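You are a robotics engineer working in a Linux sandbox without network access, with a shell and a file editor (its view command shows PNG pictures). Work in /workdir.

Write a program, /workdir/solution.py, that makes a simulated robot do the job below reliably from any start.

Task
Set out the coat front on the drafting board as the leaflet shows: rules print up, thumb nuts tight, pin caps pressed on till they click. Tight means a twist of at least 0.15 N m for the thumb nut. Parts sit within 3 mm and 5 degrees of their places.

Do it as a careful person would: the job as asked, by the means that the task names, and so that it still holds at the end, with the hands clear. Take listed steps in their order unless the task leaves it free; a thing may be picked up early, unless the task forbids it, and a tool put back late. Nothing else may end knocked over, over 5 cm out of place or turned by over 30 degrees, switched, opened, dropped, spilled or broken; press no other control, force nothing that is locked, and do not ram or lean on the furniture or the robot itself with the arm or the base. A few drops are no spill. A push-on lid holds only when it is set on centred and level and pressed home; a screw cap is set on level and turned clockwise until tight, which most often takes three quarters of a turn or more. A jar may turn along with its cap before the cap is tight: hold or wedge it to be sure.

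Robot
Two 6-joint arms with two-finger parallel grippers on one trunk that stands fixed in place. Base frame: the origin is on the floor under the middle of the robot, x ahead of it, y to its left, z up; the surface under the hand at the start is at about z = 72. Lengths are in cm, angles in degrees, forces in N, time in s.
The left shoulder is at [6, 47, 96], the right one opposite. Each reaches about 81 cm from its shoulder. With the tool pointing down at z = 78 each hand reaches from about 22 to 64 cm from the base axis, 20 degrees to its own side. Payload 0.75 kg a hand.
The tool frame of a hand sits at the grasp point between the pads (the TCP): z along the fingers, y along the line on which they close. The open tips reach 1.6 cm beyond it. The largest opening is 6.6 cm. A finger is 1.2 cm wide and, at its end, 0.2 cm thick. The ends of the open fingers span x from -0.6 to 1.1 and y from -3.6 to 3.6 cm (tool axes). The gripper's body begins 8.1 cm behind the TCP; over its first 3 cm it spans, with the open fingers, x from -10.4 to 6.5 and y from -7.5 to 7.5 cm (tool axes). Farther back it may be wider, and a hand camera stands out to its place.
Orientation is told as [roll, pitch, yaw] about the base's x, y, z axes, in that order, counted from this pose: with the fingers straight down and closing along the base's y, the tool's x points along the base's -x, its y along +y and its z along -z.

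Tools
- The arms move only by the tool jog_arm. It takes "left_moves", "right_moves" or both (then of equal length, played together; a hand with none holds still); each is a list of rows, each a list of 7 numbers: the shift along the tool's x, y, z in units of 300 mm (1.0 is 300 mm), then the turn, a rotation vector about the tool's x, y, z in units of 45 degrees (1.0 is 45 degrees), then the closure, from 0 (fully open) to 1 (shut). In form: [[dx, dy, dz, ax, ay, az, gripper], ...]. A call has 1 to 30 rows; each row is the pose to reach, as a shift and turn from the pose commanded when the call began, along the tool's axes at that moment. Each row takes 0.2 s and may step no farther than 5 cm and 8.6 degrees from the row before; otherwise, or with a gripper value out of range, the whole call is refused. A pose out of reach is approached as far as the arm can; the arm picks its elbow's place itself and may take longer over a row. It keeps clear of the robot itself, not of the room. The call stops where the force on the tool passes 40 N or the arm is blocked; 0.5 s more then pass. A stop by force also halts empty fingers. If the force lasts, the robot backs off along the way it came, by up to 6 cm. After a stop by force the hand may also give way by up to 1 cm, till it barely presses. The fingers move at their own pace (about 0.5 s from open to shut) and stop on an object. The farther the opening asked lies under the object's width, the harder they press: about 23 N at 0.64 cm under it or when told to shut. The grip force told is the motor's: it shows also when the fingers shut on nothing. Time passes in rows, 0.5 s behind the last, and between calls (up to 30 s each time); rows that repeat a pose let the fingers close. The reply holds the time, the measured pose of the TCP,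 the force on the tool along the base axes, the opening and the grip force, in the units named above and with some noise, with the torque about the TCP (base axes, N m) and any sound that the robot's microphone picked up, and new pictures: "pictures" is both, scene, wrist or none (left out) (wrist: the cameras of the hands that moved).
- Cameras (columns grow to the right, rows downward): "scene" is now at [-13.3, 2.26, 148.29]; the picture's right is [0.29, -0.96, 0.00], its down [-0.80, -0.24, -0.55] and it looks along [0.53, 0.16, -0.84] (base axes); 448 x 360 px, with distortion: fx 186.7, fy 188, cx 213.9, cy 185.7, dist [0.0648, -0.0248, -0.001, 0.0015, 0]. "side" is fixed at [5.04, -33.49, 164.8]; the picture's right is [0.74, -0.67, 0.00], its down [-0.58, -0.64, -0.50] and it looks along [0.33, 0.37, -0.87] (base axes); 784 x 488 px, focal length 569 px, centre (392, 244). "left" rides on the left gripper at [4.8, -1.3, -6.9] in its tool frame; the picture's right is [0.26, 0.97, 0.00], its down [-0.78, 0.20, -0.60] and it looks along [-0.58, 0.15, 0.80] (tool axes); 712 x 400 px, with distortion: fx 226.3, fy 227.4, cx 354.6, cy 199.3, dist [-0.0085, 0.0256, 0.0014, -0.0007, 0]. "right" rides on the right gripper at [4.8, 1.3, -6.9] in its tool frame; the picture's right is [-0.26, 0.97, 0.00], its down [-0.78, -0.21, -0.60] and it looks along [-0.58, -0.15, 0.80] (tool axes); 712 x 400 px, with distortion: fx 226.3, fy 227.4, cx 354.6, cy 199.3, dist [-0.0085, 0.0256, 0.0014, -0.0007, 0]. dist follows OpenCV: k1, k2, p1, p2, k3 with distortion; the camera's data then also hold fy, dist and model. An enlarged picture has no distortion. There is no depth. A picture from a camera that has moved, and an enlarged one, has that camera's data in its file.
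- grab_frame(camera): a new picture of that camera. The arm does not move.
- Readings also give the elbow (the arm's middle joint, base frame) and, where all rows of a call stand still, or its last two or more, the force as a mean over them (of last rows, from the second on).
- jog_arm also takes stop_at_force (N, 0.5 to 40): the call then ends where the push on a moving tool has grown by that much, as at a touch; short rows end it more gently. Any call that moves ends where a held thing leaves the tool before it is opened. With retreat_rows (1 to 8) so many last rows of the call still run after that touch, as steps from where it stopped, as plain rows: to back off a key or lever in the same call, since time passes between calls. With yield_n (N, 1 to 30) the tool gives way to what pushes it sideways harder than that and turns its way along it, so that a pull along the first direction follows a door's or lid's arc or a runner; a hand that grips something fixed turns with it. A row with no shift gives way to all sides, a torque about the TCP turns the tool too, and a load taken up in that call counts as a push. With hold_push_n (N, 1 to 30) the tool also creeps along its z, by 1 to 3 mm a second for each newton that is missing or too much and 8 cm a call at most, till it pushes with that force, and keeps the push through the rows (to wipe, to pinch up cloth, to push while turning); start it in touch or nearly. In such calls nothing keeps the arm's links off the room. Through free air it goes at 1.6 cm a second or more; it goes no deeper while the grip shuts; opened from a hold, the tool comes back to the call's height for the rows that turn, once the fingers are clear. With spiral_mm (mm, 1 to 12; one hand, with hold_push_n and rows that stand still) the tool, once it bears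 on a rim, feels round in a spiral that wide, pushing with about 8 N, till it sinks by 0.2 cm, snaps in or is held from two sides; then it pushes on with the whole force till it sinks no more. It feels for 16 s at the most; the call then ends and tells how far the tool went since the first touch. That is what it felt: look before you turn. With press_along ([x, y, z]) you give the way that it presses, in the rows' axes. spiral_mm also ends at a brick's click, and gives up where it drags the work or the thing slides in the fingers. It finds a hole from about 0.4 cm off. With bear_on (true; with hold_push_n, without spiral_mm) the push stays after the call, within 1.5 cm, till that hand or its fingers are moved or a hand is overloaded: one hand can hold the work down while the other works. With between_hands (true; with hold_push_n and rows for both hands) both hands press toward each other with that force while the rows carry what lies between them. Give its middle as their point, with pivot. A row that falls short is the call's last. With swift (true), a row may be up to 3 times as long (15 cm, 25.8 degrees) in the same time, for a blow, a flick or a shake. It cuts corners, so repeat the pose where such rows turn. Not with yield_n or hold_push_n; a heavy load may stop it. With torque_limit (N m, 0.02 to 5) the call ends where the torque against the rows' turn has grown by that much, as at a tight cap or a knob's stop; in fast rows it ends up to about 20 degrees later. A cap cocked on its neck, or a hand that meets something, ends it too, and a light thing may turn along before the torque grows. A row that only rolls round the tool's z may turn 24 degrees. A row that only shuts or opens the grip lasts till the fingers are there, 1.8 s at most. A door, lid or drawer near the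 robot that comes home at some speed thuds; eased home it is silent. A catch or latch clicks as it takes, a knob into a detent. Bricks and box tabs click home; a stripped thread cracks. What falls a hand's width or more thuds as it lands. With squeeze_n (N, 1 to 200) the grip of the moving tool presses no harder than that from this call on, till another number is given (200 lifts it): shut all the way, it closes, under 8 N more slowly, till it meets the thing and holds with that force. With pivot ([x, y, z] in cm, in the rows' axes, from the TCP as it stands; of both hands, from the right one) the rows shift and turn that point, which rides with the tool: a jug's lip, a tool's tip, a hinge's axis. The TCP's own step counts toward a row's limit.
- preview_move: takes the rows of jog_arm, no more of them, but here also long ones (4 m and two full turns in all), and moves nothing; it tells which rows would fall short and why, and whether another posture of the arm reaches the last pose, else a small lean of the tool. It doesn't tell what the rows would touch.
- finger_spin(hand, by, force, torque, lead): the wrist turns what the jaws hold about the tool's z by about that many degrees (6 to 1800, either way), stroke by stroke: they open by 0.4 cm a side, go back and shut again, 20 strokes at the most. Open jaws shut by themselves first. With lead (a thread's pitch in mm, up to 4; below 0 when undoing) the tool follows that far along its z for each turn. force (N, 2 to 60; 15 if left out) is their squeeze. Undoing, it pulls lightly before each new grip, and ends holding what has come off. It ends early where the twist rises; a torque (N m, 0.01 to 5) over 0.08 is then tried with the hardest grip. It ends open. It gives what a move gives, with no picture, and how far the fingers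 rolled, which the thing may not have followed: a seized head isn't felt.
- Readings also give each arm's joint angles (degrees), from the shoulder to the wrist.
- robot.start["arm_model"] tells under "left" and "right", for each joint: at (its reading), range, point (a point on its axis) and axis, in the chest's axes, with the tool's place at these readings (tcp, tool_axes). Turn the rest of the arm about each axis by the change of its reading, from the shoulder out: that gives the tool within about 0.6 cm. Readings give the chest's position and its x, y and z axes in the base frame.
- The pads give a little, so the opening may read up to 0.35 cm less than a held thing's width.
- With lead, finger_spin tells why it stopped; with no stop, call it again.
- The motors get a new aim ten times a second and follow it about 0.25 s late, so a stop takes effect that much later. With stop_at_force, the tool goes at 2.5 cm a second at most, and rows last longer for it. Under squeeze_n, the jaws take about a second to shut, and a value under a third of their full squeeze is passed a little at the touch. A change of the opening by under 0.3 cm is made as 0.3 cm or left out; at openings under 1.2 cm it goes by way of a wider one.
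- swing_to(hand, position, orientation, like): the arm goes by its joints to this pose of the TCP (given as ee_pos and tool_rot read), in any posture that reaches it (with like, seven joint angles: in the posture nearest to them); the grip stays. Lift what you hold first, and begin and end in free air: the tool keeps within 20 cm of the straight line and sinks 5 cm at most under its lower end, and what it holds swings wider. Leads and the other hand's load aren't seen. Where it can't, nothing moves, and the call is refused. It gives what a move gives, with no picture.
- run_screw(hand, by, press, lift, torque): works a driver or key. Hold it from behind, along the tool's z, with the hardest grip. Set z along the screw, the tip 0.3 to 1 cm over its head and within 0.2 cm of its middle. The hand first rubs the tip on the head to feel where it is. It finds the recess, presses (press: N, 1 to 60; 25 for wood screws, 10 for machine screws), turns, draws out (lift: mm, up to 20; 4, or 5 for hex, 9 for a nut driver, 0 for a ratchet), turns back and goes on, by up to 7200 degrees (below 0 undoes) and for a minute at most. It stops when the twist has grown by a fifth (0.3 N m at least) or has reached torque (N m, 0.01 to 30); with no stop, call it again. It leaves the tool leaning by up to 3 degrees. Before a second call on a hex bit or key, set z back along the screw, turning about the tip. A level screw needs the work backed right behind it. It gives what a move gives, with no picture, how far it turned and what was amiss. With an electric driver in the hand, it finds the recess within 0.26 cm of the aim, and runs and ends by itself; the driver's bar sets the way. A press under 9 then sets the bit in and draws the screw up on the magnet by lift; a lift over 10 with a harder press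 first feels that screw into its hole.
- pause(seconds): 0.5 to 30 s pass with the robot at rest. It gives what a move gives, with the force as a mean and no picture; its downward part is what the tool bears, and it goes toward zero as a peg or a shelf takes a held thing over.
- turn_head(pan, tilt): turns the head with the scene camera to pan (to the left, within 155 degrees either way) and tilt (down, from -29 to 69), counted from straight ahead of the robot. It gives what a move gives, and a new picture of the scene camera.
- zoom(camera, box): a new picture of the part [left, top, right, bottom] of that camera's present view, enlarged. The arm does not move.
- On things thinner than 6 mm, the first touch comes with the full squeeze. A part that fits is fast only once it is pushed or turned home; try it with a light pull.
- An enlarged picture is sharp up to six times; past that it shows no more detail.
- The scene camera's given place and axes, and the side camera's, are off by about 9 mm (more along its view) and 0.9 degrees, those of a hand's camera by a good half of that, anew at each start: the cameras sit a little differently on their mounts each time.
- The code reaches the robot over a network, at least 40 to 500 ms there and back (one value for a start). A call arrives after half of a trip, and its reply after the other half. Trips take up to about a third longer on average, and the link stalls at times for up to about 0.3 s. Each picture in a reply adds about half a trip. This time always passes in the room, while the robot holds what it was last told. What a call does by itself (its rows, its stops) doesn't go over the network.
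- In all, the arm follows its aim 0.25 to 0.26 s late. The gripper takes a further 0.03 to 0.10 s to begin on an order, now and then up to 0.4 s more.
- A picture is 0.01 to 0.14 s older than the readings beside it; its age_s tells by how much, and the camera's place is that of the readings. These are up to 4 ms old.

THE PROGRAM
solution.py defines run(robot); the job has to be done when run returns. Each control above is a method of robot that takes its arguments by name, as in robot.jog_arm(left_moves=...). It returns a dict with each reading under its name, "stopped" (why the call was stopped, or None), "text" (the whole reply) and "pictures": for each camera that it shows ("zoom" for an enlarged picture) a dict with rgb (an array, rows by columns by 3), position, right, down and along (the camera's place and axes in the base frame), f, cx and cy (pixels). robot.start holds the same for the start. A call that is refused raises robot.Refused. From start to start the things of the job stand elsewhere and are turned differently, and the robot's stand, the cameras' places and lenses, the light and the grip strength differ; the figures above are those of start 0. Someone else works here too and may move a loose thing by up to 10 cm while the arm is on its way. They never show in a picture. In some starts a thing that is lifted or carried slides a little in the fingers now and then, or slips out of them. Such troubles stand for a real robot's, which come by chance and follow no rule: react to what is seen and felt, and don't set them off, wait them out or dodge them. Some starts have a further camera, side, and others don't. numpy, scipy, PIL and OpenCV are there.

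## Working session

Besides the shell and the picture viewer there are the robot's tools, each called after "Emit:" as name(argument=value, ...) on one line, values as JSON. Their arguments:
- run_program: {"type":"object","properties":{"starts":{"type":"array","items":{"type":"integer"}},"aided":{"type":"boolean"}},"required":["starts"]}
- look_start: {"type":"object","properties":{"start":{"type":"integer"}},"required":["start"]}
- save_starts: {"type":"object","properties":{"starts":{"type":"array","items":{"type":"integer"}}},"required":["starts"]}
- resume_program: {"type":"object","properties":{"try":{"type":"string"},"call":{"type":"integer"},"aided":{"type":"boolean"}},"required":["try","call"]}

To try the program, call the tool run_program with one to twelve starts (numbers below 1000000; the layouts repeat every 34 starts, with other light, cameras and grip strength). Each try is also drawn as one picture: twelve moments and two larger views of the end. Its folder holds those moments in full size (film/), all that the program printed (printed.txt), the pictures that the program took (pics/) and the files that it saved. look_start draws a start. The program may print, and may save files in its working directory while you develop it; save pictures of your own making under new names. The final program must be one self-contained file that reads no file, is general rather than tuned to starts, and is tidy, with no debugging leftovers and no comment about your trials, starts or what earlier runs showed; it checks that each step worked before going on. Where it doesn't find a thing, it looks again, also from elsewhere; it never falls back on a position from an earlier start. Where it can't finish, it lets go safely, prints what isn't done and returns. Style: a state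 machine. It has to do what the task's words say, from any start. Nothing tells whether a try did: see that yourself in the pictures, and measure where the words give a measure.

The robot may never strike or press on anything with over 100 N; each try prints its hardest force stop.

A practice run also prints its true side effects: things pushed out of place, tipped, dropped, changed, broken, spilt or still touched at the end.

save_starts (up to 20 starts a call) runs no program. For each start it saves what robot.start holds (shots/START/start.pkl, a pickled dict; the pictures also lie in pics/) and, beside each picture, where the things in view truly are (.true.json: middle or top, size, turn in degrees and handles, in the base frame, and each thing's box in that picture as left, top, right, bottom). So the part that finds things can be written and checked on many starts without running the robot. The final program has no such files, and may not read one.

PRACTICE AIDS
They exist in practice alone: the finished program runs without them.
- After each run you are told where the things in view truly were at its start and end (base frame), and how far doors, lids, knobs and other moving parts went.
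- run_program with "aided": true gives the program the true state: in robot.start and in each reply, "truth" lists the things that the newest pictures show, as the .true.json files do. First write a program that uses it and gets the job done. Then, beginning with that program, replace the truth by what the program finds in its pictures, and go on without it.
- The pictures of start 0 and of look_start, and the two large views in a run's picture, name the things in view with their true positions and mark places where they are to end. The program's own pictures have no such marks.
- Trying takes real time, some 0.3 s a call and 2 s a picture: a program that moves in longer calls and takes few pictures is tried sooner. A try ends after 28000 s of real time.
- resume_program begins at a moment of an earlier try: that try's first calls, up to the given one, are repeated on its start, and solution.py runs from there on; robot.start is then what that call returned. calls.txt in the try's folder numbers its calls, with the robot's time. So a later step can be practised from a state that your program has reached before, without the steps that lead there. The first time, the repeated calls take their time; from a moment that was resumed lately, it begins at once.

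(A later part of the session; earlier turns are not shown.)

View /workdir/tmp/m1.png

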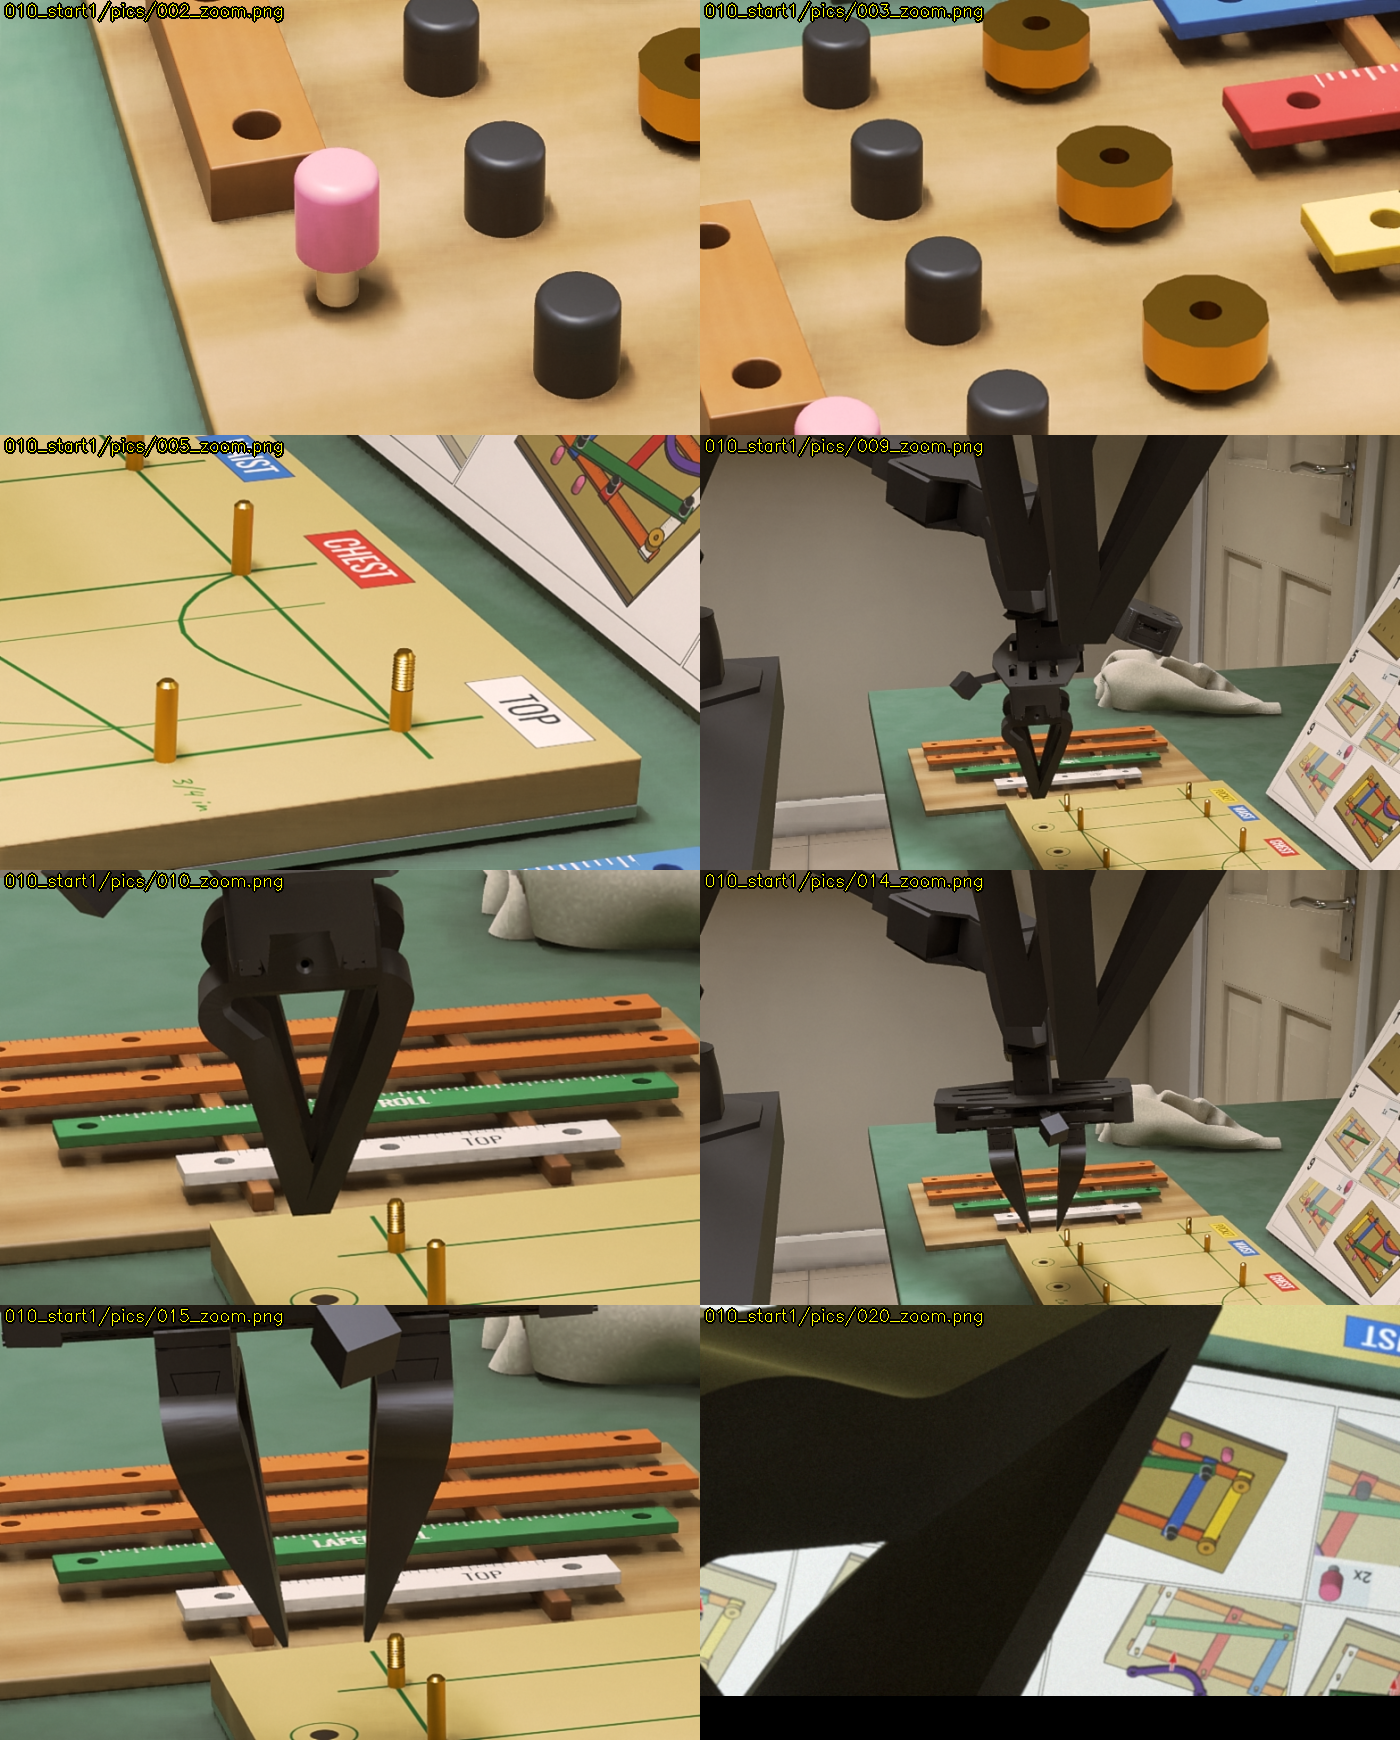

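```bash
cd /workdir; ls; ls dev tmp runs; cat dev/base1.py
```

```text
dev
pics
runs
shots
solution.py
start0
tmp
dev:
base0.py
base1.py
fr0.py
kin0.py
trk0.py

runs:
002_start1
004_start0
005_start0
006_start11
007_start0
007_start7
008_start7
009_start7
010_start1

tmp:
007_start0.pkl
007_start7.pkl
a.py
board_rect.png
left_rect.png
m1.png
m2.png
mont.py
mosaic11.png
poly.npy
r2.py
rect.py
right_rect.png
truth.py
import numpy as np, pickle, time, cv2
from scipy.spatial.transform import Rotation as Rot
np.set_printoptions(precision=2,suppress=True,linewidth=170)
R0=np.diag([-1.,1.,-1.])
IDX=[0,1,3,4,5,6]
def rot_of(rpy): return Rot.from_euler('xyz',rpy,degrees=True).as_matrix()@R0
def rpy_of(R): return Rot.from_matrix(R@R0).as_euler('xyz',degrees=True)
def down(yaw,tilt=0.):
    return Rot.from_euler('z',yaw,degrees=True).as_matrix()@Rot.from_euler('y',-tilt,degrees=True).as_matrix()@R0
def pose(R=np.eye(3),p=(0,0,0)):
    T=np.eye(4);T[:3,:3]=R;T[:3,3]=p;return T
def inv(T): return pose(T[:3,:3].T,-T[:3,:3].T@T[:3,3])
def exp6(x): return pose(cv2.Rodrigues(np.array(x[3:],float))[0],x[:3])
def log6(T): return np.r_[T[:3,3],Rot.from_matrix(T[:3,:3]).as_rotvec()]
def rax(a,th): return cv2.Rodrigues(np.array(a)*th)[0]
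def fk(q,side=1):
    q=np.radians(q)
    R=rax([0,0,-side*1.],q[0]);p=np.array([6,47.*side,96]);fr=[(p,R[:,2]*-side)]
    R=R@rax([0,1.,0],q[1]);fr.append((p,R[:,1]));p=p+R@[5.955,0,30]
    R=R@rax([0,1.,0],q[2]-np.pi/2);fr.append((p,R[:,1]))
    R=R@rax([-1.*side,0,0],q[3]);fr.append((p,R[:,0]*-side));p=p+R@[30,0,0]
    R=R@rax([0,1.,0],q[4]);fr.append((p,R[:,1]))
    R=R@rax([-1.*side,0,0],q[5]);fr.append((p,R[:,0]*-side));p=p+R@[19.97,0,0]
    return pose(R@np.array([[0,0,1],[0,1,0],[-1,0,0.]]),p),fr
def jac(q,side=1):
    T,fr=fk(q,side);return T,np.array([np.r_[np.cross(a,T[:3,3]-p),a] for p,a in fr]).T
def ik(T,q,side=1):
    q=np.array(q,float)
    for _ in range(20):
        A,J=jac(q,side);e=np.r_[T[:3,3]-A[:3,3],Rot.from_matrix(T[:3,:3]@A[:3,:3].T).as_rotvec()]
        q+=np.degrees(np.linalg.solve(J,e)).clip(-10,10)
    return q
class Bot:
    def __init__(s,robot):
        s.r=robot; s.last=robot.start; s.grip={'left':0.,'right':0.}; s.log=[]; s.C={h:s.pose(h) for h in s.grip}; s.f=open('out.txt','w'); s.tag=''
    def pose(s,h): return pose(rot_of(s.last[h+'_tool_rot']),s.last[h+'_ee_pos'])
    def q(s,h): return np.array(s.last[h+'_joint angles'])[IDX]
    def p(s,*a): print(*a,file=s.f,flush=True)
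    def call(s,name,**k):
        r=getattr(s.r,name)(**k)
        if 'left_ee_pos' in r: s.last=r
        s.log.append((name,k,{a:b for a,b in r.items() if a!='pictures'},{c:{a:b for a,b in p.items() if a!='rgb'} for c,p in r.get('pictures',{}).items()},{h:c.copy() for h,c in s.C.items()},s.tag))
        return r
    def swing(s,h,T):
        s.C[h]=T.copy()
        return s.call('swing_to',hand=h,position=T[:3,3].tolist(),orientation=rpy_of(T[:3,:3]).tolist())
    def go(s,h,T,step=4.,turn=7.5,grip=None,hold=0,**k):
        if grip is not None: s.grip[h]=grip
        while True:
            x=log6(inv(s.C[h])@T);n=int(max(1,np.ceil(np.linalg.norm(x[:3])/step),np.ceil(np.degrees(np.linalg.norm(x[3:]))/turn)))
            xs=[x*min(i+1,n)/n for i in range(n+hold)][:30]
            s.C[h]=s.C[h]@exp6(xs[-1])
            r=s.call('jog_arm',**{h+'_moves':[[float(a) for a in np.r_[x[:3]/30,np.degrees(x[3:])/45,s.grip[h]]] for x in xs]},**k)
            if n+hold<=30 or r['stopped']: return r
    def show(s,h,tag=''):
        l=s.last
        s.p(tag,'t',l['time'],l[h+'_ee_pos'],l[h+'_tool_rot'],'F',l[h+'_contact_force'],'T',l[h+'_ft_torque'],'op',l[h+'_opening'],l[h+'_grasp_force'],l['stopped'] or '')
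    def save(s): pickle.dump(s.log,open('log.pkl','wb'))
```

```bash
cd /workdir; cat dev/trk0.py; cat dev/kin0.py; cat tmp/mont.py
```

```text
import numpy as np, cv2, json, glob, pickle, sys
from scipy.spatial.transform import Rotation as Rot
sys.path.insert(0,'/workdir/tmp')
from mont import mont
def pose(R=np.eye(3),p=(0,0,0)):
    T=np.eye(4);T[:3,:3]=R;T[:3,3]=p;return T
def inv(T): return pose(T[:3,:3].T,-T[:3,:3].T@T[:3,3])
def tf(T,P): return np.asarray(P,float)@T[:3,:3].T+T[:3,3]
def exp6(x): return pose(cv2.Rodrigues(np.array(x[3:],float))[0],x[:3])
def log6(T): return np.r_[T[:3,3],Rot.from_matrix(T[:3,:3]).as_rotvec()]
def rz(d): return Rot.from_euler('z',d,degrees=True).as_matrix()
class View:
    def __init__(s,pic):
        s.rgb=pic['rgb'];s.f=np.array([pic['f'],pic.get('fy',pic['f'])]);s.c=np.array([pic['cx'],pic['cy']])-.5
        s.k=np.array(pic.get('dist',np.zeros(5)),float)
        R=np.array([pic['right'],pic['down'],pic['along']],float).T
        s.T=pose(Rot.from_matrix(R).as_matrix(),pic['position'])
        s.lg=np.log(s.rgb.astype(np.float32)+12)
    def proj(s,P):
        z=np.maximum(P[...,2],.3);x=P[...,0]/z;y=P[...,1]/z;r=np.minimum(x*x+y*y,5);k=s.k
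        g=1+k[0]*r+k[1]*r*r
        return np.stack([x*g+2*k[2]*x*y+k[3]*(r+2*x*x),y*g+k[2]*(r+2*y*y)+2*k[3]*x*y],-1)*s.f+s.c
    def ray(s,u):
        u=np.asarray(u,float);x=(u-s.c)/s.f
        for _ in range(12):
            P=np.concatenate([x,np.ones_like(x[...,:1])],-1); x=x+.7*(u-s.proj(P))/s.f
        return np.concatenate([x,np.ones_like(x[...,:1])],-1)
def loadpic(f):
    j=json.load(open(f[:-3]+'json'));j['rgb']=cv2.imread(f)[...,::-1].copy();return j
def seg(a,b,step=.4):
    a=np.array(a,float);b=np.array(b,float);L=np.linalg.norm(b-a);n=max(1,int(L/step))
    t=(np.arange(n)+.5)/n;P=a+t[:,None]*(b-a);d=(b-a)/L
    return np.c_[P,np.zeros(n),np.tile([d[0],d[1],0],(n,1))]
XS=(13.5,2.1,-7.1,-12.5)
PINS=[(x,y) for x in XS for y in (6.5,-6.5)]+[(13.5,-.4)]
lines=[seg((x,-8.4),(x,8.9)) for x in XS]+[seg((-15.9,y),(15.4,y)) for y in (6.5,-6.5)]+[seg((-5.5,-6.5+1.6*6.1/20.6),(13.5,-.4))]
LN=np.vstack(lines); LN=LN[np.min(np.linalg.norm(LN[:,None,:2]-np.array(PINS),axis=2),1)>.8]
c=[(17,12),(-17,12),(-17,-12),(17,-12)]
ED=np.vstack([seg(c[i],c[(i+1)%4],.6) for i in range(4)])
S=np.vstack([LN,ED]);KIND=np.r_[np.zeros(len(LN)),np.ones(len(ED))]
def track(v,T,sched=((30,12),(16,5),(8,2),(4,1),(4,.7)),draw=False):
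    H,W=v.rgb.shape[:2]
    dark=cv2.dilate((cv2.blur(v.rgb,(7,7)).max(2)<55).astype(np.uint8),np.ones((5,5)))
    ch=v.lg[...,0]
    for L,sg in sched:
        P=tf(T,S[:,:3]);D=S[:,3:]@T[:3,:3].T
        u=v.proj(P);t=v.proj(P+.01*D)-u;t/=np.linalg.norm(t,axis=1)[:,None]+1e-9;n=np.c_[-t[:,1],t[:,0]]
        o=v.proj(P+.01*np.cross(D,T[:3,2]))-u; sc=(o*n).sum(1)*100; n*=np.sign(sc)[:,None]; sc=np.abs(sc)
        ok=(P[:,2]>2)&(u[:,0]>3)&(u[:,0]<W-4)&(u[:,1]>3)&(u[:,1]<H-4)
        ok[ok]&=dark[u[ok,1].astype(int),u[ok,0].astype(int)]==0
        i=np.where(ok)[0];u,n,t,sc=u[i],n[i],t[i],sc[i]
        s=np.arange(-L-6,L+6.1,.5)
        pr=0
        for e in (-1.5,0,1.5):
            q=(u[:,None]+n[:,None]*s[:,None]+t[:,None]*e).astype(np.float32)
            pr=pr+cv2.remap(ch,q[...,0],q[...,1],cv2.INTER_LINEAR,borderMode=cv2.BORDER_REPLICATE)/3
        k=np.arange(12,len(s)-12);ar=np.arange(len(i))[:,None]
        w=np.clip(np.round(2*(sc*.08+1.5)),3,10).astype(int)[:,None]
        sm=cv2.blur(pr,(3,1));cs=np.cumsum(pr,1);hw=np.maximum(w//2-1,1)
        mid=(cs[ar,k+hw]-cs[ar,k-hw-1])/(2*hw+1)
        ridge=(sm[ar,k-w]+sm[ar,k+w])/2-mid-.3*np.abs(sm[ar,k-w]-sm[ar,k+w])
        step=(sm[:,k-2]-sm[:,k+2])*.7
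        sco=np.where(KIND[i,None]==0,ridge,step);ss=s[k]
        pk=np.zeros_like(sco);pk[:,1:-1]=np.where((sco[:,1:-1]>=sco[:,:-2])&(sco[:,1:-1]>sco[:,2:])&(sco[:,1:-1]>.07),np.minimum(sco[:,1:-1],.3),0)
        sub=np.zeros_like(sco);den=2*sco[:,1:-1]-sco[:,:-2]-sco[:,2:];sub[:,1:-1]=np.clip((sco[:,2:]-sco[:,:-2])/(2*np.maximum(den,1e-6)),-.5,.5)*.5
        loc=ss+sub
        for it in range(5):
            u1=v.proj(tf(T,S[i,:3]));cur=((u1-u)*n).sum(1)
            J=np.stack([((v.proj(tf(T@exp6(np.eye(6)[a]*1e-4),S[i,:3]))-u1)*n).sum(1)*1e4 for a in range(6)],1)
            g=pk*np.exp(-.5*((loc-cur[:,None])/sg)**2);j=g.argmax(1);r=loc[ar[:,0],j]-cur;wt=g[ar[:,0],j]/(g[ar[:,0],j]+.05)/(1+(r/sg)**2)
            A=J.T@(J*wt[:,None])/sg**2+np.diag([1,1,1,400,400,400.])
            T=T@exp6(np.linalg.solve(A,J.T@(wt*r)/sg**2))
    good=(wt>.3)&(np.abs(r)<1)
    info=dict(n=len(i),good=good.sum(),rms=np.sqrt(np.mean(r[good]**2)) if good.any() else 9,med=[np.median(r[good&(KIND[i]==a)]) if (good&(KIND[i]==a)).any() else 0 for a in (0,1)],A=A)
    if draw:
        im=v.rgb[...,::-1].copy()
        for a,g in zip(u1,good): cv2.circle(im,(int(a[0]+.5),int(a[1]+.5)),1,(255,0,0) if g else (0,0,255),-1)
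        info['im']=im
    return T,info
def views(d,cam='left'):
    log=pickle.load(open(d+'/log.pkl','rb'))
    fs=sorted(glob.glob(d+f'/pics/*_{cam}.png'))[1:]
    ls=[l for l in log if cam in l[3]]
    assert len(fs)==len(ls)
    return list(zip(fs,ls))
if __name__=='__main__':
  for d,B in (('runs/007_start0',pose(rz(85),(42.4,11.6,74))),('runs/007_start7',pose(rz(-90),(40.6,21.6,74)))):
    out=[];ims=[];corr=np.eye(4);rng=np.random.default_rng(0)
    for k,(f,l) in enumerate(views(d)):
        v=View(loadpic(f));best=None
        T0=inv(v.T@corr)@B
        for tr in range(30):
            x=rng.normal(size=6)*[.8,.8,.8,.04,.04,.04]*(tr>0)
            T,info=track(v,exp6(x)@T0,draw=True)
            if best is None or info['good']>best[1]['good']: best=T,info
            if best[1]['good']>.7*best[1]['n']: break
        T,info=best; C=B@inv(T)
        if k>=26: corr=inv(v.T)@C
        cam=pose(np.array([[.26,.97,0],[-.78,.2,-.6],[-.58,.15,.8]]).T,(4.8,-1.3,-6.9));cam[:3,:3]=Rot.from_matrix(cam[:3,:3]).as_matrix()
        A=v.T@inv(cam);Bt=C@inv(cam)
        out.append((l[2],v.T,C,info['good'],info['n'],info['A']));ims.append(info['im'])
        if k<27: print(k,tr,info['good'],info['n'],round(info['rms'],2),np.round(info['med'],2),'dp',(Bt-A)[:3,3].round(2),'dr',Rot.from_matrix(Bt[:3,:3]@A[:3,:3].T).as_rotvec(degrees=True).round(1),np.round(l[2]['left_joint angles']).astype(int).tolist())
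    pickle.dump(out,open('tmp/'+d[5:]+'.pkl','wb'))
  mont(ims[:24:4],'tmp/m1.png',2)
import sys; sys.path.insert(0,'dev')
from trk0 import *
from base0 import rot_of
from scipy.optimize import least_squares
np.set_printoptions(precision=2,suppress=True,linewidth=170)
IDX=[0,1,3,4,5,6]
def rax(a,th): return cv2.Rodrigues(np.array(a)*th)[0]
def fk(q,side=1):
    q=np.radians(q)
    R=rax([0,0,-side*1.],q[0]);p=np.array([6,47.*side,96]);fr=[(p,R[:,2]*-side)]
    R=R@rax([0,1.,0],q[1]);fr.append((p,R[:,1]));p=p+R@[6,0,30]
    R=R@rax([0,1.,0],q[2]-np.pi/2);fr.append((p,R[:,1]))
    R=R@rax([-1.*side,0,0],q[3]);fr.append((p,R[:,0]*-side));p=p+R@[30,0,0]
    R=R@rax([0,1.,0],q[4]);fr.append((p,R[:,1]))
    R=R@rax([-1.*side,0,0],q[5]);fr.append((p,R[:,0]*-side));p=p+R@[20,0,0]
    return pose(R@np.array([[0,0,1],[0,1,0],[-1,0,0.]]),p),fr
if __name__=='__main__':
  for nm in ('007_start0','007_start7'):
    D=pickle.load(open(f'tmp/{nm}.pkl','rb'))
    Q=np.array([np.array(d[0]['left_joint angles'])[IDX] for d in D])
    RD=[pose(rot_of(d[0]['left_tool_rot']),d[0]['left_ee_pos']) for d in D]
    e=np.array([log6(inv(fk(q)[0])@r) for q,r in zip(Q,RD)]);print('fk check',np.abs(e).max(0)*[1,1,1,57,57,57], e.mean(0))
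    M=[inv(r)@d[1] for r,d in zip(RD,D)];print('mount',M[0][:3].round(4).tolist(),np.std([log6(inv(M[0])@m) for m in M],0))
    def tau(q):
        T,fr=fk(q);pts=[(fr[1][0]+fr[2][0])/2,(fr[2][0]+fr[4][0])/2,fr[4][0]*.55+T[:3,3]*.45]
        m=[1,1,.8]
        return np.array([sum(m[k]*np.cross(pts[k]-fr[j][0],[0,0,-.1])@fr[j][1] for k in range(3) if j<(2,4,6)[k]) for j in range(6)])
    TA=np.array([tau(q) for q in Q])
    def pred(x,i):
        q=Q[i]+x[:6]+x[18:24]*TA[i]+x[24:30]*(Q[i]-Q[:26].mean(0))/100
        return exp6(x[12:18]*[1,1,1,.01745,.01745,.01745])@fk(q)[0]@inv(fk(Q[i])[0])@D[i][1]@exp6(x[6:12]*[1,1,1,.01745,.01745,.01745])
    for name,pr in (('off+cam',[3]*6+[.5]*6+[.01]*6+[.001]*12),('+base',[3]*6+[.5]*6+[1,1,1,1,1,1]+[.001]*12),('+sag',[3]*6+[.5]*6+[.01]*6+[1]*6+[.001]*6),('+sag+base',[3]*6+[.5]*6+[1]*6+[1]*6+[.001]*6),('all',[3]*6+[.5]*6+[1]*6+[1]*6+[1]*6)):
        def res(x,idx=range(27)): return np.array([log6(inv(pred(x,i)@inv(M[0]))@D[i][2]@inv(M[0]))*[1,1,1,57.3,57.3,57.3] for i in idx])
        s=least_squares(lambda x:np.r_[(res(x)/[.05,.05,.05,.15,.15,.15]).ravel(),x/pr],np.zeros(30))
        print(name,'rms',res(s.x).std(0),'\n   off',s.x[:6],'cam',s.x[6:12],'\n   base',s.x[12:18],'sag',s.x[18:24],'gain',s.x[24:])
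    print('steps: read | true (mm, rel), rot read | true')
    for i in range(27,87):
        A=D[i][1]@inv(M[0]);B=D[i][2]@inv(M[0]);A0=D[26][1]@inv(M[0]);B0=D[26][2]@inv(M[0])
        a=log6(inv(A0)@A);b=log6(inv(B0)@B)
        if nm[-1]=='0': print(i,(a[:3]*10).round(1),((b-a)[:3]*10).round(1),(a[3:]*57.3).round(1),((b-a)[3:]*57.3).round(1),D[i][0]['left_contact_force'])
import sys,cv2,numpy as np
def mont(files,out,cols=3,w=None,labels=None):
    ims=[cv2.imread(f) if isinstance(f,str) else f for f in files]
    if w: ims=[cv2.resize(i,(w,int(i.shape[0]*w/i.shape[1])),interpolation=cv2.INTER_AREA if i.shape[1]>w else cv2.INTER_CUBIC) for i in ims]
    H=max(i.shape[0] for i in ims);W=max(i.shape[1] for i in ims)
    rows=(len(ims)+cols-1)//cols
    M=np.zeros((rows*H,cols*W,3),np.uint8)
    for k,i in enumerate(ims):
        i=i.copy()
        if labels: cv2.putText(i,str(labels[k]),(4,16),0,0.55,(0,0,0),3);cv2.putText(i,str(labels[k]),(4,16),0,0.55,(0,255,255),1)
        M[k//cols*H:k//cols*H+i.shape[0],k%cols*W:k%cols*W+i.shape[1]]=i
    cv2.imwrite(out,M)
if __name__=='__main__':
    out=sys.argv[1];cols=int(sys.argv[2]);w=int(sys.argv[3]);fs=sys.argv[4:]
    mont(fs,out,cols,w or None,[f[-28:] for f in fs])
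```

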